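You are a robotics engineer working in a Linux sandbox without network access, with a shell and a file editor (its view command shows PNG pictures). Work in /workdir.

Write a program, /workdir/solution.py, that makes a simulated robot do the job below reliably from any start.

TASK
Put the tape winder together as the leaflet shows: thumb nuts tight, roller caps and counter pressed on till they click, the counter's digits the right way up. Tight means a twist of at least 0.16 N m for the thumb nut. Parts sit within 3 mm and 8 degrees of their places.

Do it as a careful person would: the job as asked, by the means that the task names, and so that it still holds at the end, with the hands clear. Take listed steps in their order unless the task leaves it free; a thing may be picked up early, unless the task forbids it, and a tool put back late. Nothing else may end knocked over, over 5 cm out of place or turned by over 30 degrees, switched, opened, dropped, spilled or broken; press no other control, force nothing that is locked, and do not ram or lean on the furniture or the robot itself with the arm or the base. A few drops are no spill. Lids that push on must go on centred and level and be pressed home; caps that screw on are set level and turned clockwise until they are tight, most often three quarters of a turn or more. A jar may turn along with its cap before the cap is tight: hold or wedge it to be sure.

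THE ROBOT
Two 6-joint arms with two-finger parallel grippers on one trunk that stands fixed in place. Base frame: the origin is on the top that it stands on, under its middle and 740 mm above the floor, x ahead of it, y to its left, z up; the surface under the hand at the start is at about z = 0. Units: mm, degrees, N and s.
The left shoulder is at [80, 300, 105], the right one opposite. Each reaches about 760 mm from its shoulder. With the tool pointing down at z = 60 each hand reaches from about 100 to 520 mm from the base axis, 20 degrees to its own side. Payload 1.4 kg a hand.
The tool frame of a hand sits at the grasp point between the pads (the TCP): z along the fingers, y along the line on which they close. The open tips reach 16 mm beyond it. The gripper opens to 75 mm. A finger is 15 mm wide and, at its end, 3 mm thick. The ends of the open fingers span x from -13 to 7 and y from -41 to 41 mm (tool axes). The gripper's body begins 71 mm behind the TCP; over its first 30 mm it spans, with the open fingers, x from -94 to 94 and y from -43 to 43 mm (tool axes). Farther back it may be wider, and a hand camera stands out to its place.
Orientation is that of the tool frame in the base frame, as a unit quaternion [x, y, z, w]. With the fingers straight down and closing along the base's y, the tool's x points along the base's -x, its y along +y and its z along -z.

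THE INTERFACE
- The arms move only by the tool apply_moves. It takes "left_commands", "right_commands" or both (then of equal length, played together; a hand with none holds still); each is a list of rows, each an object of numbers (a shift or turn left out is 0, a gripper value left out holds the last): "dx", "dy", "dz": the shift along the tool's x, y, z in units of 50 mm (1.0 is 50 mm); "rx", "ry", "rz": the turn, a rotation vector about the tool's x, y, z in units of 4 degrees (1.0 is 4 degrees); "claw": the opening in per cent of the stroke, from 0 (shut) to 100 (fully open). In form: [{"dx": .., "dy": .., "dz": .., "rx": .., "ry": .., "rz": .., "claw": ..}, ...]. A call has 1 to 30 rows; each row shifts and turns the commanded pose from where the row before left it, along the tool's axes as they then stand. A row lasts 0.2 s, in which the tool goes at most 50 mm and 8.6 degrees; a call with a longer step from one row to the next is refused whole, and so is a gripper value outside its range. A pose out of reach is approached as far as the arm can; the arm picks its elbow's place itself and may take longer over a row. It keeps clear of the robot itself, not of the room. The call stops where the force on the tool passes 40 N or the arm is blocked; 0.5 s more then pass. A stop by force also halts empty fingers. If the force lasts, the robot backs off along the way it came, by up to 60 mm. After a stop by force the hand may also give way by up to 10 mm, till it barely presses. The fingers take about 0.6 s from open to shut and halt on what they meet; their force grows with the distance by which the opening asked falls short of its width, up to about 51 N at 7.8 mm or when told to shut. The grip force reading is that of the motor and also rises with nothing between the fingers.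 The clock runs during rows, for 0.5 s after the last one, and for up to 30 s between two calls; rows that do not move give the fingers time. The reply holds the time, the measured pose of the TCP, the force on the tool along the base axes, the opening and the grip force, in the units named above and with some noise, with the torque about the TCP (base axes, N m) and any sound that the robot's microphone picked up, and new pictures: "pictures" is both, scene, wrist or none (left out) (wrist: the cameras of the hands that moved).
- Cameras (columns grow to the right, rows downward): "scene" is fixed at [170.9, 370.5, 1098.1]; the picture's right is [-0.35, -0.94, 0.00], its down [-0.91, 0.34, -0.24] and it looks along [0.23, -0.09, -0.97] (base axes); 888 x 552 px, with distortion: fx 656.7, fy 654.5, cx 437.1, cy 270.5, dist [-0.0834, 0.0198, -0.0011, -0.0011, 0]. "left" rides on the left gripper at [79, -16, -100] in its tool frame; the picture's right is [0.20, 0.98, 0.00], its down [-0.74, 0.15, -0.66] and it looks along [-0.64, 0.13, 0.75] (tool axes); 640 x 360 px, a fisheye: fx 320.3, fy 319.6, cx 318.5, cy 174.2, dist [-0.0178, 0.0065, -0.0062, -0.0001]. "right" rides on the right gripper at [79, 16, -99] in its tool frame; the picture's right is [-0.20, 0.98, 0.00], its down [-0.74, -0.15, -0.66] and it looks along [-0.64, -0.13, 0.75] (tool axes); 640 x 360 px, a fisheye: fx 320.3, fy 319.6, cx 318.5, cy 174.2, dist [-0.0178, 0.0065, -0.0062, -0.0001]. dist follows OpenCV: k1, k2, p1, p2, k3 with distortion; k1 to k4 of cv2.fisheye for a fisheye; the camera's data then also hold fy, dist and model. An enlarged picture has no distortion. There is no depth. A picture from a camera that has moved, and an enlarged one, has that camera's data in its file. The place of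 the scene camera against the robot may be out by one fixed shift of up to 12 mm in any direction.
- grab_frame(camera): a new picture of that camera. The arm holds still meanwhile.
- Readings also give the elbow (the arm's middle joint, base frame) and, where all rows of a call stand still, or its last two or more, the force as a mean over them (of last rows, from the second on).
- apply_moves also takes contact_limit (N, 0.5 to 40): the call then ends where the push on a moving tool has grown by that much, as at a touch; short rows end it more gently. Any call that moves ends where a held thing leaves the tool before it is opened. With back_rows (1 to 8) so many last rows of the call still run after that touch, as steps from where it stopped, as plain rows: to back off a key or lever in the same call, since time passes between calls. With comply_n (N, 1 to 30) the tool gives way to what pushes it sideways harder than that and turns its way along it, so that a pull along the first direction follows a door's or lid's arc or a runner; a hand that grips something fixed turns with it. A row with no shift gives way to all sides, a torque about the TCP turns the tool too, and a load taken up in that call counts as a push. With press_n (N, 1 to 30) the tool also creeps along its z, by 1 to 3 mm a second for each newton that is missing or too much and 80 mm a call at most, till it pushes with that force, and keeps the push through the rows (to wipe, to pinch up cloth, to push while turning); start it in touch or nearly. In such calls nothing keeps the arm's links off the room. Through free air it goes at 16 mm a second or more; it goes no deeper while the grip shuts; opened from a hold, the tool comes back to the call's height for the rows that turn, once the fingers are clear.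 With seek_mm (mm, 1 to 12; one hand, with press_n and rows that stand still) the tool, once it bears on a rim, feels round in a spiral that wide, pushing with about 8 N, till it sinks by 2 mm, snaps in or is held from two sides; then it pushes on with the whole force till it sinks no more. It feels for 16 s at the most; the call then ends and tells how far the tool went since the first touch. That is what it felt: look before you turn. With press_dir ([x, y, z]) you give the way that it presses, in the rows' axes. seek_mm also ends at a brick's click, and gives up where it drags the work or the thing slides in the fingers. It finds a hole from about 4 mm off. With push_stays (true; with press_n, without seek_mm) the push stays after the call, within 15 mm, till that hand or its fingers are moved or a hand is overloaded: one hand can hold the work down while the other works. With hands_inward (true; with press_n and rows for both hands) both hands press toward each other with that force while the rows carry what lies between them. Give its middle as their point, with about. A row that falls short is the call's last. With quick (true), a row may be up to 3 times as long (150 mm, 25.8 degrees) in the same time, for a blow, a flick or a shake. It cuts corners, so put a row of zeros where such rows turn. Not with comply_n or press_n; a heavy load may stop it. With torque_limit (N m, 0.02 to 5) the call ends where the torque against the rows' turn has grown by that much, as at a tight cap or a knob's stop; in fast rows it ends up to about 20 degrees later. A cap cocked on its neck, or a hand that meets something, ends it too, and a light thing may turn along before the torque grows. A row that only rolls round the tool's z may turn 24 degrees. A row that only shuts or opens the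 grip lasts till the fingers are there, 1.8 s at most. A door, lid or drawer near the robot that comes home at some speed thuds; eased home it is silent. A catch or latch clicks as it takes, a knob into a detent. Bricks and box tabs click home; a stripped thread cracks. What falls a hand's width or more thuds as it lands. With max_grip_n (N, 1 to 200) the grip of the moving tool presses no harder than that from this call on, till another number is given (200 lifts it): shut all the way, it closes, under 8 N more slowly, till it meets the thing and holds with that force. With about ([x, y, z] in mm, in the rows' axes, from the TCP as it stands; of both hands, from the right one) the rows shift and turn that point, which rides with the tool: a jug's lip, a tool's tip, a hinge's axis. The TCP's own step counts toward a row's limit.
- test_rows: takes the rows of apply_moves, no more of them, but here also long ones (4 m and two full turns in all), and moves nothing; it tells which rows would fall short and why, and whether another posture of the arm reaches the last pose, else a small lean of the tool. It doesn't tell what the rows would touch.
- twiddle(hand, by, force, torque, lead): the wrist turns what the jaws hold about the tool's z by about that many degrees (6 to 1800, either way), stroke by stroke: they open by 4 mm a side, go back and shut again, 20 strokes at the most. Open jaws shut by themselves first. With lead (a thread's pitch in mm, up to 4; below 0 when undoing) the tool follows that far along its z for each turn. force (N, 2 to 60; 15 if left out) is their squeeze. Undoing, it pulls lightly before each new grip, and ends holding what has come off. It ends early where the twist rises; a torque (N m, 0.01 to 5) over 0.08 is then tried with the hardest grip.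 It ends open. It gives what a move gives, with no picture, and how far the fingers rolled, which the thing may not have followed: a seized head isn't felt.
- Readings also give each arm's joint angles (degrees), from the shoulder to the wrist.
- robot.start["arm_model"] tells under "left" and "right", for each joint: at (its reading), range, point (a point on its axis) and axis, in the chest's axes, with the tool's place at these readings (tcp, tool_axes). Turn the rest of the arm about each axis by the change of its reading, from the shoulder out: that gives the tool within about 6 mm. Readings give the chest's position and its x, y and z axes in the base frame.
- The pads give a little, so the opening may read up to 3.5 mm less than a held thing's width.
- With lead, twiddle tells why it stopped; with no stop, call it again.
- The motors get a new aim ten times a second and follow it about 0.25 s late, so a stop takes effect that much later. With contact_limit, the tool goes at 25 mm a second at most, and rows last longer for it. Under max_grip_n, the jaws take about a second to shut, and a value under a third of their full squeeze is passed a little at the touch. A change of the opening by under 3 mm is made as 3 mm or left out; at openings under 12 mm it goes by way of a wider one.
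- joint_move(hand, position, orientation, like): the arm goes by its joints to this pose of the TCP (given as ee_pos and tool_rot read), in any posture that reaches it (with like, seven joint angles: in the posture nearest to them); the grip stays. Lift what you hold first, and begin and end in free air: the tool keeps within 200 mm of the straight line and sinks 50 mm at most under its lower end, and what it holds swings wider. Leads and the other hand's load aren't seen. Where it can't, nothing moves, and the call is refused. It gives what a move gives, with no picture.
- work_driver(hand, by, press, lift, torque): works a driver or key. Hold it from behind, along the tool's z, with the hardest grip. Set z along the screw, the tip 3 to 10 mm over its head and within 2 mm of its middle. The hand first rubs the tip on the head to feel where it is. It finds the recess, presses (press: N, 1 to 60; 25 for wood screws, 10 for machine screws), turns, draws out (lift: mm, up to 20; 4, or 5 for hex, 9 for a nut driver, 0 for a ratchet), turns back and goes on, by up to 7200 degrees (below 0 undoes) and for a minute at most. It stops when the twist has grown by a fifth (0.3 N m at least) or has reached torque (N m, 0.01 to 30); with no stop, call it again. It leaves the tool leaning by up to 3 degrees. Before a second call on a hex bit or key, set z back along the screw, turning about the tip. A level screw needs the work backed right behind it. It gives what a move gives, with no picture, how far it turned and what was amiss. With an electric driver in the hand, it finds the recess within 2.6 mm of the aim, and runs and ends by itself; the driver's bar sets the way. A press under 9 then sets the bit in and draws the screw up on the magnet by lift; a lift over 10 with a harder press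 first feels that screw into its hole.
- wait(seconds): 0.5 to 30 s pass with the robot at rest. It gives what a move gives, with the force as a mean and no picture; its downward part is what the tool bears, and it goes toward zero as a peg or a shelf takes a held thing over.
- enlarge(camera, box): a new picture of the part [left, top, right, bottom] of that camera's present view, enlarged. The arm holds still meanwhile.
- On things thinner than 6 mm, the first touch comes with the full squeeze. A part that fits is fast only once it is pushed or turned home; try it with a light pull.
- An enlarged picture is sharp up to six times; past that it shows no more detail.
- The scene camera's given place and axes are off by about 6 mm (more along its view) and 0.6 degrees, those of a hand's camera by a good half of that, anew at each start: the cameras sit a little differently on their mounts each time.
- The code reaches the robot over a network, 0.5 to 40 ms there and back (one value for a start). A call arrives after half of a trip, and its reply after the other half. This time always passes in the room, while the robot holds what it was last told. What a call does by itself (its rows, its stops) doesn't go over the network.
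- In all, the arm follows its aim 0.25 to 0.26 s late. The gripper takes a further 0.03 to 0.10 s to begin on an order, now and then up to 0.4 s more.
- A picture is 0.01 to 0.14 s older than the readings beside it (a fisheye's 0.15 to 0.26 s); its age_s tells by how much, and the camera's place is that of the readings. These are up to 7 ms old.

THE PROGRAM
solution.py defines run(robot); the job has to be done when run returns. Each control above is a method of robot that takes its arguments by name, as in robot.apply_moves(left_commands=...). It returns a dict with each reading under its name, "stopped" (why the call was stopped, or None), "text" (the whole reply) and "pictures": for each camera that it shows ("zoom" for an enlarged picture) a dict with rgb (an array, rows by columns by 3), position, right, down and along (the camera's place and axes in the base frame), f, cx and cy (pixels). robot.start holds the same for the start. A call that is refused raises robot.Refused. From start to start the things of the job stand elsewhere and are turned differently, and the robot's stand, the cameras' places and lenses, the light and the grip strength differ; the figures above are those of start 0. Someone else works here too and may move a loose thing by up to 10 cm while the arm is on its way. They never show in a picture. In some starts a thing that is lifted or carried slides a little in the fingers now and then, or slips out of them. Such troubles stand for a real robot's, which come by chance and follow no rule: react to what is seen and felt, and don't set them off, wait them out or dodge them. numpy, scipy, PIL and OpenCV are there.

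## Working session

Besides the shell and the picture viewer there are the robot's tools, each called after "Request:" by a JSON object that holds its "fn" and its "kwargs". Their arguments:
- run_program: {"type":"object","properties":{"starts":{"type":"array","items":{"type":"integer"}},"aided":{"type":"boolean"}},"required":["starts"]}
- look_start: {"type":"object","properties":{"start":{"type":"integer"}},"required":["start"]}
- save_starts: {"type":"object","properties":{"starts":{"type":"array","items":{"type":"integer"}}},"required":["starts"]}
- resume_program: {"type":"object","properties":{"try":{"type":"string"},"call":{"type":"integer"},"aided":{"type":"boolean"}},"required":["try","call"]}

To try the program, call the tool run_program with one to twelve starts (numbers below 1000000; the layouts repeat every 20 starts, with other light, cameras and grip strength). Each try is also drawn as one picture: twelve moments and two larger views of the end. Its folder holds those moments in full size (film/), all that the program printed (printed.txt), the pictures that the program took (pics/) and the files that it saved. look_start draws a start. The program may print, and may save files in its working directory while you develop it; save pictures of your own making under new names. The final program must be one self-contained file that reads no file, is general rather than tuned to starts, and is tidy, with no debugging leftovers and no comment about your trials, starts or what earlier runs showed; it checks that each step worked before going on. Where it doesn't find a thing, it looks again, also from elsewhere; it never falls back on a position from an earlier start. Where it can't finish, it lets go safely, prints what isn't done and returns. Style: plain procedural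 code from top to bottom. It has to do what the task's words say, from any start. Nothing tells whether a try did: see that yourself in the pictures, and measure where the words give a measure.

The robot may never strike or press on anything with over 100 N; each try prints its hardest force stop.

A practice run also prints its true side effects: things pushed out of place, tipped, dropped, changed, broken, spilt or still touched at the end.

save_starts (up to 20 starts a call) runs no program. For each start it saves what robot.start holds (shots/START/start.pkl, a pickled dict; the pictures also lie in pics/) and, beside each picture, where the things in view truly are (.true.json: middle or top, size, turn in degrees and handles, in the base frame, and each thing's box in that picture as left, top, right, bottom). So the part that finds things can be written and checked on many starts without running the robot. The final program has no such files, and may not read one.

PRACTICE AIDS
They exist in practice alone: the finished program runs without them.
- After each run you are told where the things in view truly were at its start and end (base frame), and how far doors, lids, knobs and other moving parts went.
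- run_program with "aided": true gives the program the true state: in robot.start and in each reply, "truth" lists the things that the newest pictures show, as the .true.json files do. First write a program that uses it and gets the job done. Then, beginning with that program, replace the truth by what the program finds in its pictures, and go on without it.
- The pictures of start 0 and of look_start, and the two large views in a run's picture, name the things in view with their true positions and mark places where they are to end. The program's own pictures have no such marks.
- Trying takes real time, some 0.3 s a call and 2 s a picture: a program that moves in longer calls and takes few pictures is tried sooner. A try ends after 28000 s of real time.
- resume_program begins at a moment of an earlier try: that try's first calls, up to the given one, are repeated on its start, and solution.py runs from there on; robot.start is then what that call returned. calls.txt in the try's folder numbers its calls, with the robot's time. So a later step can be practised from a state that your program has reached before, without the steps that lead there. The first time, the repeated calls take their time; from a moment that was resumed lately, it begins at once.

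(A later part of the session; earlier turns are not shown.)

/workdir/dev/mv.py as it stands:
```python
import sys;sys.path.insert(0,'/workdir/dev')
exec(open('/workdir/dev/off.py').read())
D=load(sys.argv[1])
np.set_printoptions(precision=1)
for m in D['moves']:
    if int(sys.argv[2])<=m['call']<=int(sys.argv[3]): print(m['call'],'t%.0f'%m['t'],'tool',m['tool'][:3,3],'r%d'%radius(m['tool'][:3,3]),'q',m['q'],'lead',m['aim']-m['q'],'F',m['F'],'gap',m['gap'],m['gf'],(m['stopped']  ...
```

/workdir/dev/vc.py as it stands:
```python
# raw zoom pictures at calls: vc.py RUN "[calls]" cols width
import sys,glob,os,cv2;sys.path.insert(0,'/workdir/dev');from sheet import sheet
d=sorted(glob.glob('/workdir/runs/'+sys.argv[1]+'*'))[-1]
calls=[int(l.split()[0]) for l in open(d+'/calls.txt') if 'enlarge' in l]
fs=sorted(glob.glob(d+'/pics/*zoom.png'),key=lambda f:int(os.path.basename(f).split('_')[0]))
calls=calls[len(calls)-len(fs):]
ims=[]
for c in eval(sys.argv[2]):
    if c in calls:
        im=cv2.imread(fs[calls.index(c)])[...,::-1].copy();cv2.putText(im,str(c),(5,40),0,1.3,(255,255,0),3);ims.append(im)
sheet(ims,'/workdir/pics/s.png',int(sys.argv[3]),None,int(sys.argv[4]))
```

Request:
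{"fn": "run_program", "kwargs": {"starts": [60,72,73,75]}}

```text
start 60: the program ran to its end; ended at 1515 s after 919 calls; force stops 0; side effects: none; picture: runs/051_start60/film.png
truly, at the start (base frame, mm): winder base middle [438.0, 298.0, 34.0], turned -131.0 degrees; lower flange middle [778.0, 445.0, 14.0], turned -135.0 degrees; lower flange middle [693.0, 361.0, 14.0], turned -135.0 degrees; full roll middle [701.0, 539.0, 14.0], turned -135.0 degrees; upper flange middle [375.0, 42.0, 12.0], turned -135.0 degrees; empty core middle [647.0, 484.0, 14.0], turned -135.0 degrees; crank flange middle [290.0, -42.0, 12.0], turned -135.0 degrees; guide roller middle [331.0, 120.0, 16.0], turned -135.0 degrees; guide roller middle [293.0, 82.0, 16.0], turned -135.0 degrees; guide roller middle [255.0, 44.0, 16.0], turned -135.0 degrees; thumb nut middle [170.0, 47.0, 13.0], turned 135.0 degrees; thumb nut middle [214.0, 3.0, 13.0], turned 135.0 degrees; roller cap middle [287.0, 164.0, 11.0], turned 135.0 degrees; roller cap middle [249.0, 126.0, 11.0], turned 135.0 degrees; roller cap middle [211.0, 88.0, 11.0], turned 135.0 degrees; counter middle [595.0, 433.0, 23.0], turned -135.0 degrees
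truly, at the end (base frame, mm): winder base middle [438.0, 298.0, 34.0], turned -131.0 degrees; lower flange middle [397.0, 220.0, 28.0], turned -148.0 degrees; lower flange middle [509.0, 350.0, 28.0], turned -110.0 degrees; full roll middle [509.0, 350.0, 31.0], turned -125.0 degrees; upper flange middle [509.0, 350.0, 49.0], turned -89.0 degrees; empty core middle [396.0, 220.0, 31.0], turned -100.0 degrees; crank flange middle [397.0, 220.0, 49.0], turned -131.0 degrees; guide roller middle [354.0, 289.0, 30.0], turned -153.0 degrees; guide roller middle [435.0, 383.0, 30.0], turned -84.0 degrees; guide roller middle [408.0, 325.0, 30.0], turned -83.0 degrees; thumb nut middle [397.0, 220.0, 75.0], turned -170.0 degrees; thumb nut middle [510.0, 350.0, 75.0], turned -154.0 degrees; roller cap middle [287.0, 164.0, 11.0], turned 135.0 degrees; roller cap middle [435.0, 383.0, 50.0], turned -174.0 degrees; roller cap middle [211.0, 88.0, 11.0], turned 135.0 degrees; counter middle [461.0, 279.0, 33.0], turned -130.0 degrees
removed lower flange
Trying again: the empty core was not where it had been
removed empty core
The lower flange has left its place.
Trying again: the full roll could not be lined up
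Trying again: the full roll could not be lined up
Trying again: the full roll could not be lined up
The empty core has left its place.
removed crank flange
The crank flange has left its place.
removed guide roller
The guide roller has left its place.
Giving up: parts keep leaving their places
Not done: roller cap, roller cap, direction of the crank

start 72: the program ran to its end; ended at 1068 s after 564 calls; force stops 0; side effects: none; picture: runs/051_start72/film.png
truly, at the start (base frame, mm): winder base middle [430.0, 302.0, 34.0], turned -134.0 degrees; lower flange middle [778.0, 445.0, 14.0], turned -135.0 degrees; lower flange middle [693.0, 361.0, 14.0], turned -135.0 degrees; full roll middle [701.0, 539.0, 14.0], turned -135.0 degrees; upper flange middle [375.0, 42.0, 12.0], turned -135.0 degrees; empty core middle [647.0, 484.0, 14.0], turned -135.0 degrees; crank flange middle [290.0, -42.0, 12.0], turned -135.0 degrees; guide roller middle [331.0, 120.0, 16.0], turned -135.0 degrees; guide roller middle [293.0, 82.0, 16.0], turned -135.0 degrees; guide roller middle [255.0, 44.0, 16.0], turned -135.0 degrees; thumb nut middle [170.0, 47.0, 13.0], turned 135.0 degrees; thumb nut middle [214.0, 3.0, 13.0], turned 135.0 degrees; roller cap middle [287.0, 164.0, 11.0], turned 135.0 degrees; roller cap middle [249.0, 126.0, 11.0], turned 135.0 degrees; roller cap middle [211.0, 88.0, 11.0], turned 135.0 degrees; counter middle [595.0, 433.0, 23.0], turned -135.0 degrees
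truly, at the end (base frame, mm): winder base middle [429.0, 302.0, 34.0], turned -134.0 degrees; lower flange middle [383.0, 227.0, 28.0], turned -152.0 degrees; lower flange middle [503.0, 349.0, 28.0], turned -126.0 degrees; full roll middle [274.0, 396.0, 10.0], turned -128.0 degrees; upper flange middle [375.0, 42.0, 12.0], turned -135.0 degrees; empty core middle [383.0, 227.0, 31.0], turned 123.0 degrees; crank flange middle [290.0, -42.0, 12.0], turned -135.0 degrees; guide roller middle [331.0, 120.0, 16.0], turned -135.0 degrees; guide roller middle [293.0, 82.0, 16.0], turned -135.0 degrees; guide roller middle [255.0, 44.0, 16.0], turned -135.0 degrees; thumb nut middle [170.0, 47.0, 13.0], turned 135.0 degrees; thumb nut middle [214.0, 3.0, 13.0], turned 135.0 degrees; roller cap middle [287.0, 164.0, 11.0], turned 135.0 degrees; roller cap middle [249.0, 126.0, 11.0], turned 135.0 degrees; roller cap middle [211.0, 88.0, 11.0], turned 135.0 degrees; counter middle [451.0, 281.0, 33.0], turned -134.0 degrees
Trying again: the lower flange was not where it had been
removed lower flange
The lower flange has left its place.
removed full roll
The full roll has left its place.
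Trying again: the full roll was not where it had been
Trying again: the full roll was not where it had been
Trying again: the full roll was not where it had been
Trying again: the full roll does not lie as it seemed to
Trying again: the full roll was not where it had been
Trying again: the full roll was not where it had been
Trying again: the fingers did not close on the full roll
Trying again: the fingers did not close on the full roll
Trying again: the fingers did not close on the full roll
Trying again: the fingers did not close on the full roll
Trying again: the fingers did not close on the full roll
Trying again: the fingers did not close on the full roll
Giving up: the full roll could not be fitted
Not done: full roll, upper flange, crank flange, thumb nut, thumb nut, guide roller, guide roller, guide roller, roller cap, roller cap, roller cap, direction of the crank

start 73: the program ran to its end; ended at 1994 s after 1141 calls; force stops 0; side effects: none; picture: runs/051_start73/film.png
truly, at the start (base frame, mm): winder base middle [418.0, 322.0, 34.0], turned -133.0 degrees; lower flange middle [742.0, 481.0, 14.0], turned -135.0 degrees; lower flange middle [658.0, 396.0, 14.0], turned -135.0 degrees; full roll middle [666.0, 574.0, 14.0], turned -135.0 degrees; upper flange middle [330.0, 75.0, 12.0], turned -138.0 degrees; empty core middle [612.0, 520.0, 14.0], turned -135.0 degrees; crank flange middle [241.0, -5.0, 12.0], turned -138.0 degrees; guide roller middle [291.0, 155.0, 16.0], turned -138.0 degrees; guide roller middle [250.0, 119.0, 16.0], turned -138.0 degrees; guide roller middle [210.0, 83.0, 16.0], turned -138.0 degrees; thumb nut middle [126.0, 90.0, 13.0], turned 132.0 degrees; thumb nut middle [167.0, 44.0, 13.0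], turned 132.0 degrees; roller cap middle [249.0, 201.0, 11.0], turned 132.0 degrees; roller cap middle [209.0, 165.0, 11.0], turned 132.0 degrees; roller cap middle [169.0, 129.0, 11.0], turned 132.0 degrees; counter middle [560.0, 468.0, 23.0], turned -135.0 degrees
truly, at the end (base frame, mm): winder base middle [418.0, 322.0, 34.0], turned -133.0 degrees; lower flange middle [374.0, 245.0, 28.0], turned -142.0 degrees; lower flange middle [490.0, 372.0, 28.0], turned -162.0 degrees; full roll middle [490.0, 372.0, 31.0], turned -120.0 degrees; upper flange middle [491.0, 371.0, 49.0], turned -92.0 degrees; empty core middle [373.0, 245.0, 31.0], turned -1.0 degrees; crank flange middle [375.0, 245.0, 49.0], turned -133.0 degrees; guide roller middle [261.0, 410.0, 12.0], turned -73.0 degrees; guide roller middle [388.0, 349.0, 30.0], turned -73.0 degrees; thumb nut middle [374.0, 245.0, 75.0], turned 174.0 degrees; thumb nut middle [491.0, 372.0, 75.0], turned -159.0 degrees; roller cap middle [169.0, 129.0, 11.0], turned 132.0 degrees; counter middle [440.0, 302.0, 33.0], turned -132.0 degrees; roller tray middle [245.0, 80.0, 6.0], turned -138.0 degrees; yellow t-shirt middle [-161.0, -130.0, 30.0], its own corners (two of the hem, then the upper outer ends) [[-146.0, -100.0, 9.0], [-169.0, -113.0, 1.0], [-263.0, -111.0, 1.0], [-71.0, -182.0, 2.0]], the middle of its top edge [-180.0, -173.0, 2.0], 21% lying open
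Trying again: the counter was not where it had been
Trying again: the counter did not click
removed lower flange
removed empty core
The lower flange has left its place.
Trying again: the full roll could not be lined up
Trying again: the full roll could not be lined up
The empty core has left its place.
removed crank flange
The crank flange has left its place.
Trying again: the crank flange cannot be put on as it lies in the fingers
Trying again: the crank flange cannot be put on as it lies in the fingers
removed guide roller
The guide roller has left its place.
Trying again: the fingers did not close on the guide roller
Trying again: the guide roller was not where it had been
Trying again: the guide roller was not where it had been
Trying again: the fingers did not close on the guide roller
Trying again: the fingers did not close on the guide roller
Trying again: the fingers did not close on the guide roller
Trying again: the guide roller was not where it had been
Trying again: the guide roller was not where it had been
Trying again: no way was found to take the guide roller
Trying again: the guide roller was not where it had been
Trying again: the guide roller was not where it had been
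Trying again: the fingers did not close on the guide roller
Giving up: the guide roller could not be fitted
Not done: guide roller, roller cap, roller cap, roller cap, direction of the crank

start 75: the program ran to its end; ended at 1655 s after 742 calls; force stops 0; side effects: none; picture: runs/051_start75/film.png
truly, at the start (base frame, mm): winder base middle [435.0, 291.0, 34.0], turned -133.0 degrees; lower flange middle [778.0, 445.0, 14.0], turned -135.0 degrees; lower flange middle [693.0, 361.0, 14.0], turned -135.0 degrees; full roll middle [701.0, 539.0, 14.0], turned -135.0 degrees; upper flange middle [375.0, 42.0, 12.0], turned -135.0 degrees; empty core middle [647.0, 484.0, 14.0], turned -135.0 degrees; crank flange middle [290.0, -42.0, 12.0], turned -135.0 degrees; guide roller middle [331.0, 120.0, 16.0], turned -135.0 degrees; guide roller middle [293.0, 82.0, 16.0], turned -135.0 degrees; guide roller middle [255.0, 44.0, 16.0], turned -135.0 degrees; thumb nut middle [170.0, 47.0, 13.0], turned 135.0 degrees; thumb nut middle [214.0, 3.0, 13.0], turned 135.0 degrees; roller cap middle [287.0, 164.0, 11.0], turned 135.0 degrees; roller cap middle [249.0, 126.0, 11.0], turned 135.0 degrees; roller cap middle [211.0, 88.0, 11.0], turned 135.0 degrees; counter middle [595.0, 433.0, 23.0], turned -135.0 degrees
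truly, at the end (base frame, mm): winder base middle [435.0, 291.0, 34.0], turned -133.0 degrees; lower flange middle [392.0, 215.0, 28.0], turned -149.0 degrees; lower flange middle [508.0, 340.0, 28.0], turned -134.0 degrees; full roll middle [278.0, 381.0, 10.0], turned -128.0 degrees; upper flange middle [375.0, 42.0, 12.0], turned -135.0 degrees; empty core middle [391.0, 215.0, 31.0], turned -156.0 degrees; crank flange middle [290.0, -42.0, 12.0], turned -135.0 degrees; guide roller middle [331.0, 120.0, 16.0], turned -135.0 degrees; guide roller middle [293.0, 82.0, 16.0], turned -135.0 degrees; guide roller middle [255.0, 44.0, 16.0], turned -135.0 degrees; thumb nut middle [170.0, 47.0, 13.0], turned 135.0 degrees; thumb nut middle [214.0, 3.0, 13.0], turned 135.0 degrees; roller cap middle [287.0, 164.0, 11.0], turned 135.0 degrees; roller cap middle [249.0, 126.0, 11.0], turned 135.0 degrees; roller cap middle [211.0, 88.0, 11.0], turned 135.0 degrees; counter middle [457.0, 271.0, 33.0], turned -133.0 degrees
Trying again: the counter did not click
removed lower flange
The lower flange has left its place.
removed full roll
The full roll has left its place.
Trying again: the full roll was not where it had been
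Trying again: the full roll was not where it had been
Trying again: the full roll was not where it had been
Trying again: the full roll was not where it had been
Trying again: the full roll was not where it had been
Trying again: the full roll was not where it had been
Trying again: the full roll was not where it had been
Trying again: the full roll was not where it had been
Trying again: the full roll was not where it had been
Trying again: the full roll was not where it had been
Trying again: the full roll was not where it had been
Trying again: the full roll was not where it had been
Giving up: the full roll could not be fitted
Not done: full roll, upper flange, crank flange, thumb nut, thumb nut, guide roller, guide roller, guide roller, roller cap, roller cap, roller cap, direction of the crank
```

```bash
cd /workdir && grep -n "=====\|TROUBLE\|REMOVED" runs/051_start75/log.txt | head -40; grep -n "=====\|TROUBLE\|REMOVED" runs/051_start60/log.txt | head -30
```

```text
34:[56] ===== counter None
62:[86] TROUBLE the counter did not click
82:[115] ===== lower flange None
124:[166] ===== lower flange None
192:[258] REMOVED lower flange
193:[258] ===== empty core None
200:[270] ===== lower flange None
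298:[311] ===== empty core None
319:[339] ===== full roll None
381:[420] REMOVED full roll
382:[420] ===== upper flange None
389:[432] ===== full roll None
453:[464] TROUBLE the full roll was not where it had been
500:[490] TROUBLE the full roll was not where it had been
547:[516] TROUBLE the full roll was not where it had been
590:[538] TROUBLE the full roll was not where it had been
597:[549] TROUBLE the full roll was not where it had been
683:[584] TROUBLE the full roll was not where it had been
738:[610] TROUBLE the full roll was not where it had been
785:[636] TROUBLE the full roll was not where it had been
837:[662] TROUBLE the full roll was not where it had been
881:[688] TROUBLE the full roll was not where it had been
926:[714] TROUBLE the full roll was not where it had been
971:[740] TROUBLE the full roll was not where it had been
31:[56] ===== counter None
60:[90] ===== lower flange None
102:[151] REMOVED lower flange
103:[151] ===== lower flange None
148:[205] ===== empty core None
163:[218] TROUBLE the empty core was not where it had been
196:[266] REMOVED empty core
197:[266] ===== full roll None
204:[278] ===== lower flange None
327:[319] ===== full roll None
400:[395] TROUBLE the full roll could not be lined up
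442:[430] TROUBLE the full roll could not be lined up
507:[486] TROUBLE the full roll could not be lined up
526:[507] ===== upper flange None
546:[534] ===== crank flange None
553:[546] ===== empty core None
606:[596] ===== crank flange None
636:[641] REMOVED crank flange
637:[641] ===== thumb nut None
644:[653] ===== crank flange None
738:[691] ===== thumb nut None
757:[716] ===== thumb nut None
778:[745] ===== guide roller None
809:[787] REMOVED guide roller
810:[787] ===== guide roller None
828:[809] ===== guide roller None
846:[831] ===== roller cap None
853:[843] ===== guide roller None
946:[887] ===== roller cap None
```

```bash
cd /workdir && sed -n 389,460p runs/051_start75/log.txt | sed 's/np.float64//g' | cut -c1-170 | awk 'NR<8 || !/stray/ || NR%5==0'; echo; ./LL 051_start60 319 432 | head -70
```

```text
[432] ===== full roll None
[436] base [ 0.59  0.94  0.15 -0.02  0.16  0.08] 0.81
[436] on seat lower flange [ 0.65 -0.    0.54 -0.18 -0.17  0.  ] 0.85 0.29
[440]    stray? full roll [524.86 119.49  74.3 ] lean 90.0 96.3 0.82 192 1.19
[440]    stray? full roll [552.26 104.01  52.76] lean 90.0 96.3 0.76 192 1.01
[440]    stray? full roll [520.52 118.9   75.51] lean 90.0 88.88 0.27 250 1.0
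[440]    stray? full roll [525.6  139.19  80.78] lean 90.0 93.92 0.24 250 1.0
[440]    stray? full roll [520.38 106.44  67.03] lean 25.0 23.44 0.18 250 1.04
[443] tray [668.74 411.75   0.     0.     0.    45.  ] 0.48
[443] righting full roll ((29.190599125131286), (56.19260214115988), 40, -10)
[443] righting full roll ((29.190599125131286), (56.19260214115988), 40, -10)
[447] loose full roll [531.87 123.76  80.18] moved [ 1.48 -3.99  4.79] lean 96.1 0.11 1.76
[452]    stray? full roll [468.87 244.7   30.67] lean 90.0 87.63 0.13 60 1.38
[453]    stray? full roll [408.66 114.6   51.  ] lean 90.0 90.0 0.0 0 9
[454]    stray? full roll [472.24 248.79  37.45] lean 90.0 96.74 0.23 152 0.63
[454]    stray? full roll [432.61 243.67  62.5 ] lean 12.0 12.4 0.16 134 0.87
[454]    stray? full roll [448.06 261.79  38.44] lean 12.0 11.94 0.13 122 0.84
[458]    stray? full roll [320.11 143.32  74.  ] lean 90.0 90.0 0.0 0 9
[459]    stray? full roll [336.01 125.51  73.28] lean 90.0 93.07 0.23 35 9
[460]    stray? full roll [353.76 118.62  74.3 ] lean 90.0 82.7 0.46 85 0.67
[464]    stray? full roll [528.37 106.73  63.21] lean 25.0 23.22 0.14 249 0.98
[464] TROUBLE the full roll was not where it had been
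[469] tray [668.38 415.91   0.     0.     0.    45.  ] 0.41
[469] righting full roll ((29.134461350621432), (55.85713994354565), 40, -10)
[469] righting full roll ((29.134461350621432), (55.85713994354565), 40, -10)
[473] loose full roll [522.07 107.86  80.83] moved [ 2.81 -2.89  6.73] lean 82.33 0.17 1.58
[478]    stray? full roll [482.31  42.41  68.43] lean 90.0 89.89 0.88 249 1.7

[319] base [ 1.03 0.15 0.67 -0.26 0.16 -0.06] 0.78
[319] on seat lower flange [ 0.35 -0.26 0.66 -0.09 -0.19 -0. ] 0.79 0.27
[319] ===== full roll None
[323] base [-0.45 -0.68 -0.64 -0.08 0.12 0.15] 0.76
[323] on seat lower flange [ 0.32 -0.3 0.64 -0.1 -0.14 0. ] 0.89 0.27
[323] plan full roll None inf
[326] tray [693.67 452.1 0. 0. 0. 45. ] 0.83
[326] drag 44 -107 [-120. -90. 0.]
[330] loose full roll [705.53 539.88 2.09] moved [-1.33 -0.3 0.46] lean 0.1 0.85 0.27
[332] finger [-2.61 1.26 -1.86] [-1.3, -1.3, 5.3]
[333] finger [-0.78 0.8 -0.81] [4.3, 3.4, 4.8]
[334] loose full roll [696.36 534.7 -0.1 ] moved [-1.63 2.57 -2.2 ] lean 0.1 0.75 0.3
[335] finger [-0.51 -0.37 -0.39] [3.7, 2.8, 5.0]
[336] loose full roll [680.97 521.85 0.18] moved [0.22 0.23 0.28] lean 0.07 0.72 0.3
[337] finger [-0.64 -0.82 -0.61] [4.4, 2.7, 4.5]
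[338] loose full roll [665.38 509.73 -0.23] moved [ 0.1 0.21 -0.41] lean 0.04 0.73 0.34
[339] finger [-0.77 0.19 -0.1 ] [4.6, 2.4, 4.0]
[340] loose full roll [649.58 499. 0.34] moved [0.08 0.09 0.57] lean 0.06 0.77 0.36
[341] finger [-1.69 -0.41 0.08] [2.8, 2.5, 4.8]
[342] loose full roll [633.08 486.76 0.38] moved [0.2 0.18 0.03] lean 0.08 0.78 0.36
[343] finger [-1.83 -0.81 0.29] [3.5, 2.9, 4.2]
[344] loose full roll [617.29 474.58 0.62] moved [ 0.16 -0.01 0.24] lean 0.05 0.76 0.29
[345] finger [-1.09 -0.78 0.34] [3.9, 2.5, 4.2]
[346] loose full roll [602.36 462.69 0.77] moved [-0.07 0.07 0.15] lean 0.05 0.75 0.29
[347] finger [0.35 1.43 0.5 ] [3.5, 2.8, 5.1]
[348] loose full roll [588.25 453.26 0.86] moved [0.12 0.12 0.09] lean 0.03 0.73 0.3
[350] plan full roll ((-3.82), 25, 0) 12.75
[355] loose full roll [591.15 453.29 2.09] moved [2.9 0.03 1.23] lean 0.17 0.81 0.28
[357] loose full roll [590.42 453.23 1.88] moved [-0.73 -0.06 -0.22] lean 0.2 0.82 0.36
[360] loose full roll [589.89 454. 0.26] moved [-0.53 0.76 -1.62] lean 0.26 0.81 0.31
[360] grasp miss [ 1.66 -1.11 0.44 -0.06 -0.26 0.33]
[361] gap 57.0 58 19.3
[363] held full roll [ 0.42 0.39 2.02 0.44 -0.05 -0. ] 0.87
[366] base [ 0.51 0.33 0.43 -0.03 0.23 -0.07] 0.77
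[366] held? [ 0.05 -0.09 -0.15 -0.01 0.18 -0. ] 0.93
[369] base [ 0.24 -0.67 -0.46 -0.05 0.01 -0.2 ] 0.69
[369] held? [ 0.15 -0.08 -0.17 -0.04 0.15 -0. ] 0.92
[369] line up [ 0.25 12.3 4.28] askew 0.87
[374] base [ 0.36 -0.46 -0.49 -0.08 0.06 -0.1 ] 0.67
[374] held? [ 0.14 -0.05 -0.18 -0.02 0.11 -0. ] 0.91
[374] line up [ 0.02 10.92 7.46] askew 0.32
[379] base [-0.06 0.48 0.01 -0.11 0.13 -0.05] 0.67
[379] held? [ 0.14 -0.05 -0.19 -0.01 0.02 -0. ] 0.92
[379] line up [-0.13 11.67 6.61] askew 1.16
[384] base [-0.17 -0.32 -0.19 -0.1 0.12 0.06] 0.67
[384] held? [ 0.2 -0.05 -0.2 0. -0.04 -0. ] 0.92
[384] line up [-0.26 11.8 7.21] askew 2.25
[389] base [-0.08 0.62 0.01 -0.09 0.22 0.03] 0.67
[389] held? [ 0.2 -0.05 -0.2 -0.02 -0.11 -0. ] 0.9
[389] line up [-0.43 12.41 6.86] askew 3.52
[391] base [-0.28 -0.84 0.83 -0.13 0.06 0.05] 0.65
[391] held? [ 0.21 -0.05 -0.16 -0.01 -0.19 -0. ] 0.92
[391] line up [-0.37 10.31 7.63] askew 1.24
[395] TROUBLE the full roll could not be lined up
[398] held full roll [ 0.17 -0.05 -0.07 -0.09 -0.45 0. ] 0.9
[401] base [-0. 0.86 -0.32 -0.08 0.3 0.09] 0.73
[401] held? [ 0.01 -0.05 -0.09 0.04 0.15 -0. ] 0.93
[404] base [-0.07 -0.39 0.03 -0.04 0.11 -0.07] 0.68
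[404] held? [ 0.2 0.01 -0.18 0.04 0.14 -0. ] 0.93
[404] line up [ 1.61 11.17 4.8 ] askew 1.01
[409] base [ 0.31 -0.28 -0.51 -0.13 0.14 0.01] 0.69
[409] held? [ 0.23 0.02 -0.19 0.04 0.06 -0. ] 0.93
[409] line up [ 0.52 10.88 6.07] askew 0.39
[414] base [-0.32 0.13 0.17 -0.08 0.18 0.01] 0.71
[414] held? [ 0.18 0. -0.15 0.04 -0.01 -0. ] 0.92
[414] line up [ 0.39 11.04 6.66] askew 1.37
[419] base [ 0.32 0.17 -0.42 -0.15 0.2 -0.06] 0.69
[419] held? [ 0.1 -0.03 -0.11 0. -0.13 -0. ] 0.91
[419] line up [ 0.13 11.53 6.54] askew 2.52
[424] base [-0.05 -0.15 0.05 -0.04 0.17 0.06] 0.69
```

```bash
cd /workdir && awk '{n=substr($1,2)+0} n>=366 && n<=395' runs/051_start60/log.txt | cut -c1-170 | head -50; awk '{n=substr($1,2)+0} n>=484 && n<=507' runs/051_start60/log.txt | cut -c1-170 | head -30; python3 dev/mv.py 051_start60 366 385 | head -30
```

```text
[366] base [ 0.51  0.33  0.43 -0.03  0.23 -0.07] 0.77
[366] held? [ 0.05 -0.09 -0.15 -0.01  0.18 -0.  ] 0.93
[369] base [ 0.24 -0.67 -0.46 -0.05  0.01 -0.2 ] 0.69
[369] held? [ 0.15 -0.08 -0.17 -0.04  0.15 -0.  ] 0.92
[369] line up [ 0.25 12.3   4.28] askew 0.87
[370]    settle [0.25 5.19 4.36] -> [0.1  4.05 5.98] [0.01 0.35 0.   0.39 0.   0.  ]
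[371]    settle [0.1  4.05 5.98] -> [0.42 4.09 6.05] [0.01 0.5  0.   0.5  0.   0.  ]
[372]    settle [0.42 4.09 6.05] -> [0.36 4.   5.74] [0.01 0.5  0.   0.5  0.   0.  ]
[373]    settle [0.36 4.   5.74] -> [-0.04  3.58  7.02] [0.01 0.5  0.   0.5  0.   0.  ]
[374] base [ 0.36 -0.46 -0.49 -0.08  0.06 -0.1 ] 0.67
[374] held? [ 0.14 -0.05 -0.18 -0.02  0.11 -0.  ] 0.91
[374] line up [ 0.02 10.92  7.46] askew 0.32
[375]    settle [0.02 3.72 7.57] -> [-0.31  4.13  7.04] [0.01 0.5  0.   0.5  0.   0.  ]
[376]    settle [-0.31  4.13  7.04] -> [0.18 4.39 6.34] [0.01 0.5  0.   0.5  0.   0.  ]
[377]    settle [0.18 4.39 6.34] -> [0.1  4.38 6.54] [0.01 0.5  0.   0.5  0.   0.  ]
[378]    settle [0.1  4.38 6.54] -> [-0.56  4.47  7.1 ] [0.01 0.5  0.   0.5  0.   0.  ]
[379] base [-0.06  0.48  0.01 -0.11  0.13 -0.05] 0.67
[379] held? [ 0.14 -0.05 -0.19 -0.01  0.02 -0.  ] 0.92
[379] line up [-0.13 11.67  6.61] askew 1.16
[380]    settle [-0.12  4.49  6.71] -> [-0.34  4.    7.26] [0.01 0.5  0.   0.5  0.   0.  ]
[381]    settle [-0.34  4.    7.26] -> [-0.09  4.49  6.46] [0.01 0.5  0.   0.5  0.   0.  ]
[382]    settle [-0.09  4.49  6.46] -> [-0.1   4.84  6.28] [0.01 0.5  0.   0.5  0.   0.  ]
[383]    settle [-0.1   4.84  6.28] -> [0.18 4.5  7.18] [0.01 0.5  0.   0.5  0.   0.  ]
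[384] base [-0.17 -0.32 -0.19 -0.1   0.12  0.06] 0.67
[384] held? [ 0.2  -0.05 -0.2   0.   -0.04 -0.  ] 0.92
[384] line up [-0.26 11.8   7.21] askew 2.25
[385]    settle [-0.26  4.6   7.32] -> [0.57 4.65 7.16] [0.01 0.5  0.   0.5  0.   0.  ]
[386]    settle [0.57 4.65 7.16] -> [-0.07  5.17  6.39] [0.01 0.5  0.   0.5  0.   0.  ]
[387]    settle [-0.07  5.17  6.39] -> [-0.02  5.43  6.05] [0.01 0.5  0.   0.5  0.   0.  ]
[388]    settle [-0.02  5.43  6.05] -> [-0.84  5.29  7.36] [0.01 0.5  0.   0.5  0.   0.  ]
[389] base [-0.08  0.62  0.01 -0.09  0.22  0.03] 0.67
[389] held? [ 0.2  -0.05 -0.2  -0.02 -0.11 -0.  ] 0.9
[389] line up [-0.43 12.41  6.86] askew 3.52
[391] base [-0.28 -0.84  0.83 -0.13  0.06  0.05] 0.65
[391] held? [ 0.21 -0.05 -0.16 -0.01 -0.19 -0.  ] 0.92
[391] line up [-0.37 10.31  7.63] askew 1.24
[392]    settle [-0.37  3.12  7.73] -> [-0.75  2.83  6.78] [0.01 0.5  0.   0.5  0.   0.  ]
[393]    settle [-0.75  2.83  6.78] -> [-1.56  3.9   6.02] [-0.05  0.5   0.    0.5   0.    0.  ]
[394]    settle [-1.56  3.9   6.02] -> [-0.12  3.38  5.89] [-0.05  0.5   0.    0.5   0.    0.  ]
[395]    settle [-0.12  3.38  5.89] -> [-0.06  3.35  6.27] [-0.05  0.5   0.    0.5   0.    0.  ]
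[395] TROUBLE the full roll could not be lined up
[484]    settle [-0.79  3.22  3.35] -> [-1.93  3.42  1.95] [0.06 0.5  0.   0.5  0.   0.  ]
[485]    settle [-1.93  3.42  1.95] -> [-1.34  3.44  2.16] [-0.02  0.5   0.    0.5   0.    0.  ]
[486]    settle [-1.34  3.44  2.16] -> [-1.    3.31  3.28] [-0.06  0.5   0.    0.5   0.    0.  ]
[486] TROUBLE the full roll could not be lined up
[489] held full roll [ 0.2   0.03  0.05  0.02 -0.75  0.  ] 0.89
[492] base [ 0.07  0.65  0.36 -0.04  0.21 -0.17] 0.72
[492] held? [ 0.12 -0.08 -0.18  0.03  0.1  -0.  ] 0.94
[495] base [ 1.1   0.21  0.38 -0.09  0.14 -0.2 ] 0.81
[495] held? [ 0.14 -0.08 -0.19 -0.01  0.1  -0.  ] 0.93
[495] line up [1.33 7.15 2.65] askew 0.41
[496]    settle [1.32 0.14 2.65] -> [ 0.72  0.81 -3.47] [-0.03  0.5   0.    0.16  0.    0.  ]
[497]    settle [ 0.72  0.81 -3.47] -> [-1.    1.67  0.62] [-0.08  0.5   0.    0.14  0.    0.  ]
[498]    settle [-1.    1.67  0.62] -> [ 1.38  1.9  -0.07] [0.   0.5  0.   0.14 0.   0.  ]
[499]    settle [ 1.38  1.9  -0.07] -> [ 0.02  1.91 -0.96] [0.01 0.5  0.   0.14 0.   0.  ]
[500] base [ 0.31 -0.57 -0.54 -0.12  0.14  0.05] 0.77
[500] held? [ 0.16 -0.08 -0.2  -0.02  0.11  0.  ] 0.93
[500] line up [-0.25  9.35 -0.37] askew 0.99
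[502]    bear [ -1.78   1.39   9.05   6.91  -2.29 139.97]
[502] lowered [ -1.78   1.39   9.05   6.91  -2.29 139.97] inside 14.5 [-0.4, -0.6, 0.4]
[503] down [ -0.6   -0.51  -0.12  -0.28   0.6  140.18] [1.2, 0.7, 4.9]
[507] base [ 0.1   0.89  0.44 -0.12  0.16 -0.1 ] 0.79
[507] on seat full roll [ 0.94 -0.42 -0.14 -0.28 -0.49 -0.  ] 0.96 0.27
[507] ===== upper flange None
367 t605 tool [506.  349.7  93.5] r448 q [-7.2 19.7 87.8 40.6 89.7  1.9] lead [ 0.3 -1.   0.3 -0.5  0.6 -0.2] F [3.8, 0.7, 1.0] gap 57.0 18.9 
368 t609 tool [505.4 350.1  70.7] r448 q [ -7.   13.2 104.3  21.8  90.1   1.6] lead [ 0.3 -0.7  0.8 -0.6  0.4 -0.1] F [3.6, -0.3, 1.2] gap 57.0 18.7 
370 t612 tool [506.8 350.1  70.2] r449 q [ -6.9  13.5 104.   21.8  90.2   1.6] lead [-0.1  1.2  0.   1.5 -0.1 -0. ] F [-1.8, -0.2, 2.4] gap 57.0 19.4 
371 t614 tool [506.9 350.4  70.2] r449 q [ -7.   13.8 103.5  22.3  90.2   1.6] lead [0.1 1.4 0.2 1.8 0.  0. ] F [-1.5, 0.1, 1.3] gap 57.0 19.4 
372 t617 tool [506.8 350.3  70.1] r449 q [ -7.   14.  103.2  22.7  90.2   1.5] lead [-0.   1.6  0.1  1.9  0.   0.1] F [-2.1, 0.1, 1.4] gap 57.0 19.1 
373 t620 tool [508.  350.1  70.1] r450 q [ -7.   14.3 102.8  22.9  90.2   1.6] lead [-0.   1.4  0.2  2.1  0.1 -0.1] F [-1.1, 0.4, 3.2] gap 57.0 19.2 
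375 t623 tool [507.7 349.7  70.3] r450 q [ -6.8  14.4 102.4  23.4  90.3   1.6] lead [-0.1  1.6  0.1  2.2 -0.2 -0.1] F [-1.9, 0.0, 2.8] gap 57.0 18.8 
376 t626 tool [507.2 350.1  70.3] r450 q [ -6.9  14.6 102.   24.   90.3   1.6] lead [0.1 1.6 0.1 2.  0.  0. ] F [-2.0, 0.3, 1.6] gap 57.0 18.9 
377 t629 tool [507.5 350.1  70.4] r450 q [ -6.9  14.8 101.7  24.4  90.3   1.6] lead [-0.   1.6  0.1  2.1  0.   0. ] F [-0.3, 0.1, 2.9] gap 57.0 19.4 
378 t632 tool [508.2 349.5  70.7] r450 q [ -6.8  15.2 101.   24.9  90.3   1.6] lead [-0.1  1.5  0.3  1.9  0.   0. ] F [-0.2, -0.1, 2.1] gap 57.0 19.0 
380 t635 tool [508.8 349.3  70.4] r451 q [ -6.8  15.6 100.5  25.4  90.3   1.6] lead [-0.   1.4  0.2  2.1 -0.  -0.1] F [-3.0, 0.8, 1.2] gap 57.0 19.3 
381 t638 tool [508.2 349.5  70.6] r450 q [ -6.8  15.6 100.4  25.7  90.3   1.6] lead [ 0.   1.7 -0.1  2.3  0.   0. ] F [-0.9, -0.1, 2.7] gap 57.0 19.3 
382 t641 tool [508.2 349.5  70.9] r450 q [-6.8 15.9 99.8 26.4 90.3  1.6] lead [0.  1.5 0.3 1.8 0.  0. ] F [-1.8, 1.1, 2.2] gap 57.0 19.2 
383 t644 tool [509.1 349.9  70.9] r451 q [-6.9 16.2 99.3 26.8 90.3  1.6] lead [0.  1.5 0.2 2.1 0.  0. ] F [-2.4, 0.1, 1.6] gap 57.0 18.7 
385 t647 tool [509.  350.7  70.9] r451 q [-7.  16.5 98.7 27.4 90.4  1.7] lead [ 0.1  1.5  0.3  2.  -0.1 -0.1] F [-2.5, 0.0, 1.2] gap 57.0 19.6 
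```

```bash
cd /workdir && python3 dev/vc.py 051_start75 "[439,440,447,478]" 2 700
```

```text
(no output)
```

View /workdir/pics/s.png

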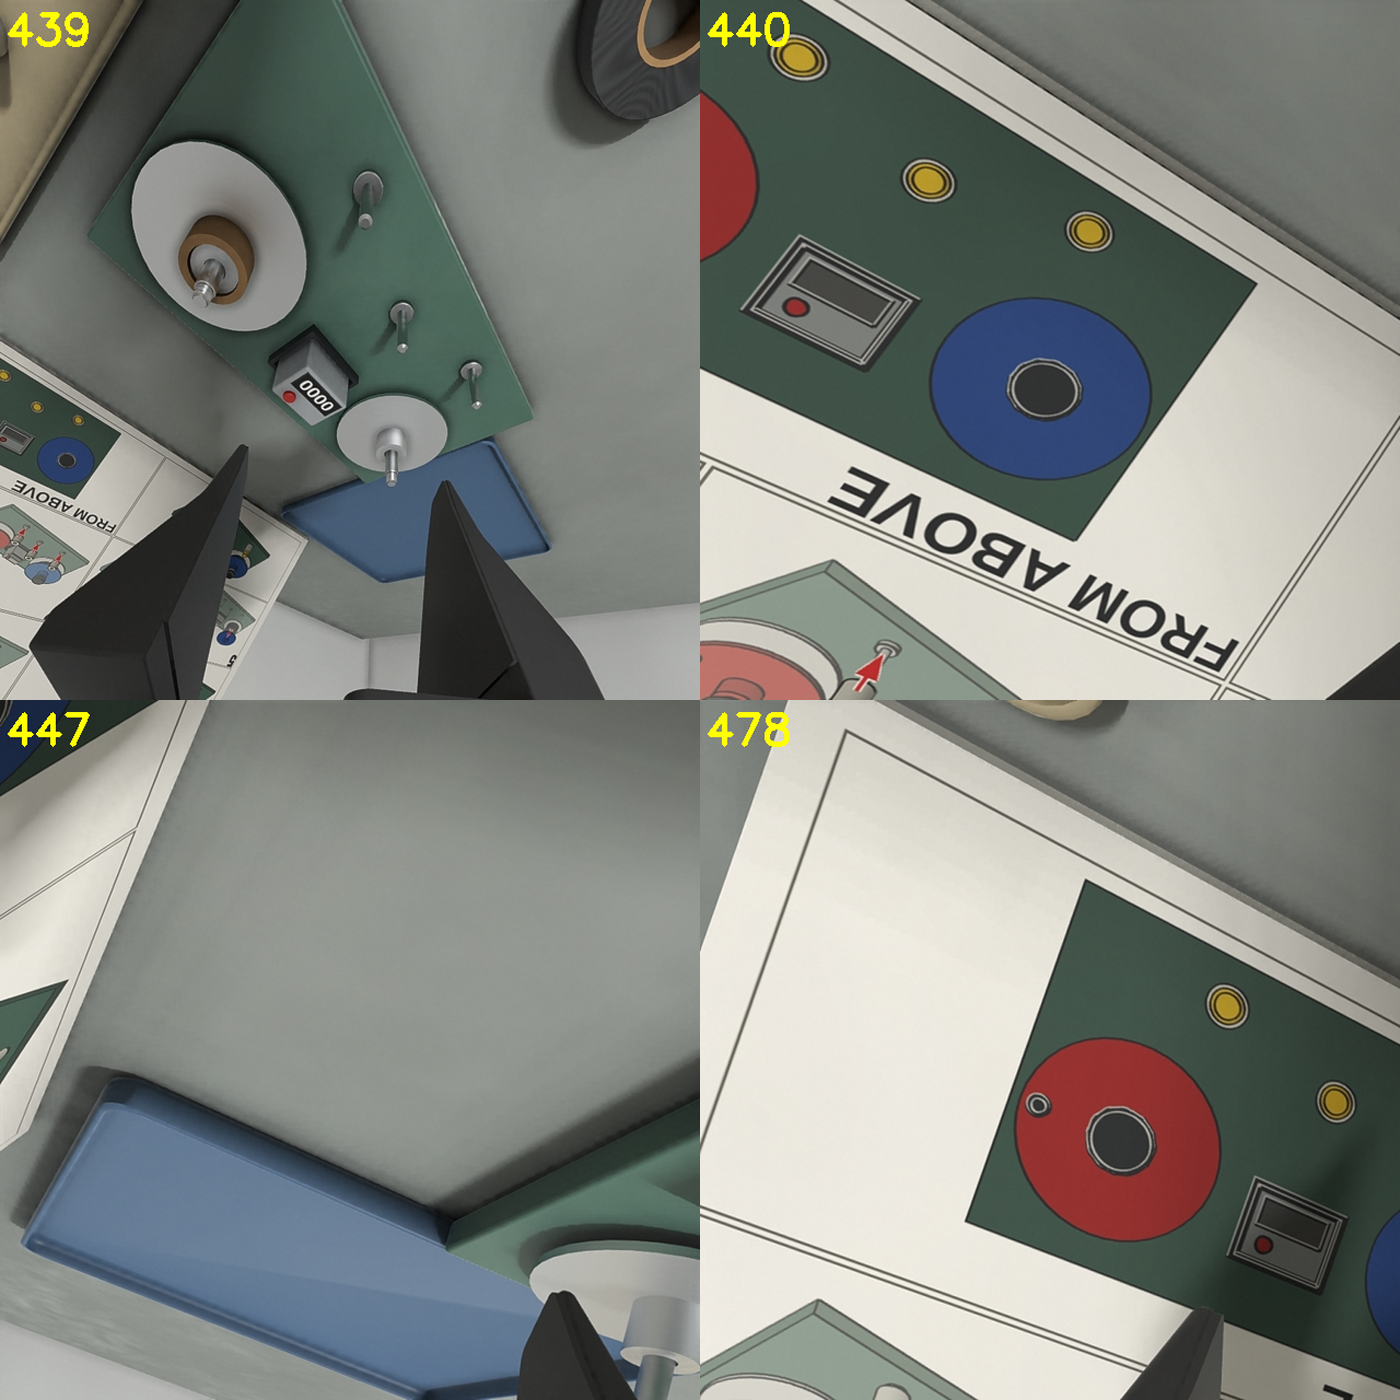

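```bash
cd /workdir && python3 dev/vc.py 051_start60 "[366,369,389,500]" 2 700; python3 dev/mv.py 051_start60 362 369 | head; python3 dev/mv.py 051_start60 489 503 | head -14; grep -h "TROUBLE" runs/04[3-9]*/log.txt | sed 's/^\[[0-9]*\] //' | sort | uniq -c | sort -rn | head -20
```

```text
362 t598 tool [585.8 454.3  52.7] r548 q [-18.7  46.6  54.3  48.6  80.2 -20.6] lead [-0.1  0.8 -1.4  0.9 -0.  -0. ] F [-4.3, -2.0, -1.1] gap 57.0 19.2 
364 t603 tool [505.8 349.9 101.1] r448 q [-7.3 19.9 85.6 42.9 89.4  1.8] lead [ 0.5 -1.2  0.4 -0.7  0.8  0.4] F [4.1, 1.2, 1.2] gap 57.0 19.4 
365 t604 tool [505.6 349.9 101. ] r448 q [-7.3 19.9 85.7 42.9 89.4  1.8] lead [ 0.5 -1.1  0.3 -0.7  0.8  0.4] F [2.6, 0.6, 0.2] gap 57.0 19.7 
367 t605 tool [506.  349.7  93.5] r448 q [-7.2 19.7 87.8 40.6 89.7  1.9] lead [ 0.3 -1.   0.3 -0.5  0.6 -0.2] F [3.8, 0.7, 1.0] gap 57.0 18.9 
368 t609 tool [505.4 350.1  70.7] r448 q [ -7.   13.2 104.3  21.8  90.1   1.6] lead [ 0.3 -0.7  0.8 -0.6  0.4 -0.1] F [3.6, -0.3, 1.2] gap 57.0 18.7 
490 t868 tool [503.9 351.1 102.8] r446 q [-7.4 30.3 68.6 60.3 89.6  1.6] lead [ 0.1  0.9 -1.1  0.9  0.   0.2] F [-0.6, 0.4, -1.4] gap 57.3 19.8 
491 t869 tool [503.7 350.5 102.6] r446 q [-7.3 30.3 68.6 60.4 89.7  1.7] lead [-0.1  0.9 -1.   0.8 -0.1  0.1] F [-4.0, -1.5, -2.0] gap 57.3 19.3 
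493 t870 tool [504.7 350.4  92.5] r447 q [-7.2 30.7 70.3 58.5 89.7  1.6] lead [ 0.   0.6  0.1 -0.3 -0.2 -0.2] F [2.3, 1.1, 0.6] gap 57.3 19.3 
494 t874 tool [503.  350.3  64. ] r445 q [-7.2 23.3 88.7 40.  89.8  1.5] lead [ 0.2 -1.5  1.2 -1.2  0.4  0.1] F [4.1, 0.9, 0.9] gap 57.3 19.2 
496 t877 tool [497.6 349.   63.7] r440 q [-7.1 23.2 88.8 41.3 89.9  1.5] lead [ 0.5  0.1 -0.3  0.4 -0.1 -0. ] F [-2.3, 0.6, -1.8] gap 57.3 19.0 
497 t880 tool [501.6 347.8  65.2] r444 q [-6.9 23.1 88.6 40.6 89.9  1.6] lead [ 0.3  0.  -0.1  0.7  0.  -0.1] F [1.6, -0.2, 0.2] gap 57.3 18.9 
498 t882 tool [500.7 350.1  65.3] r443 q [-7.2 23.1 88.6 40.7 89.9  1.6] lead [ 0.6  0.  -0.3 -0.2 -0.  -0. ] F [-1.2, 0.7, -0.8] gap 57.3 19.4 
499 t885 tool [500.1 348.6  65.2] r442 q [-7.  23.1 88.5 40.9 89.9  1.6] lead [ 0.5 -0.  -0.2 -0.2  0.   0. ] F [0.3, 0.9, -0.9] gap 57.3 19.7 
501 t888 tool [499.8 348.8  55.8] r442 q [-7.  24.7 88.3 41.1 89.9  1.6] lead [ 0.   1.6 -0.  -0.1 -0.  -0. ] F [-3.3, 0.0, 2.6] gap 57.3 19.1 
502 t889 tool [503.5 349.5  48.4] r446 q [-7.  25.8 88.3 39.9 90.   1.7] lead [-0.   0.5  0.5 -1.4  0.  -0.1] F [-0.4, -0.6, 0.4] gap 57.3 19.2 
503 t894 tool [503.6 350.1  40. ] r446 q [-7.1 31.7 80.7 47.6 90.   1.7] lead [-0.1  0.8  1.5 -0.3 -0.3 -0.1] F [1.2, 0.7, 4.9] gap 57.3 19.4 
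     14 TROUBLE the crank was not seen
      8 TROUBLE the counter was not where it had been
      4 TROUBLE the lower flange was not where it had been
      4 TROUBLE stopped in row 2 (left hand): the force on the tool passed its limit at 40 N (the readings are from after the stop); the commanded pose is now the measured one
      3 TROUBLE a place is out of reach
      2 TROUBLE the thumb nut cannot be put on as it lies in the fingers
      2 TROUBLE the guide roller was not where it had been
      2 TROUBLE the full roll was not where it had been
      2 TROUBLE the empty core was not where it had been
      2 TROUBLE stopped in row 3 (left hand): the force on the tool passed its limit at 40 N (the readings are from after the stop); the commanded pose is now the measured one
      1 TROUBLE the lower flange cannot be put on as it lies in the fingers
      1 TROUBLE stopped in row 8 (left hand): the force on the tool passed its limit at 40 N (the readings are from after the stop); the commanded pose is now the measured one
      1 TROUBLE stopped in row 4 (left hand): the arm was blocked; the commanded pose is now the measured one
      1 TROUBLE stopped in row 16 (left hand): the held thing left the tool; the commanded pose is now the measured one
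      1 TROUBLE stopped in row 15 (left hand): the force on the tool passed its limit at 40 N (the readings are from after the stop); the commanded pose is now the measured one
      1 TROUBLE stopped in row 12 (left hand): the held thing left the tool; the commanded pose is now the measured one
```

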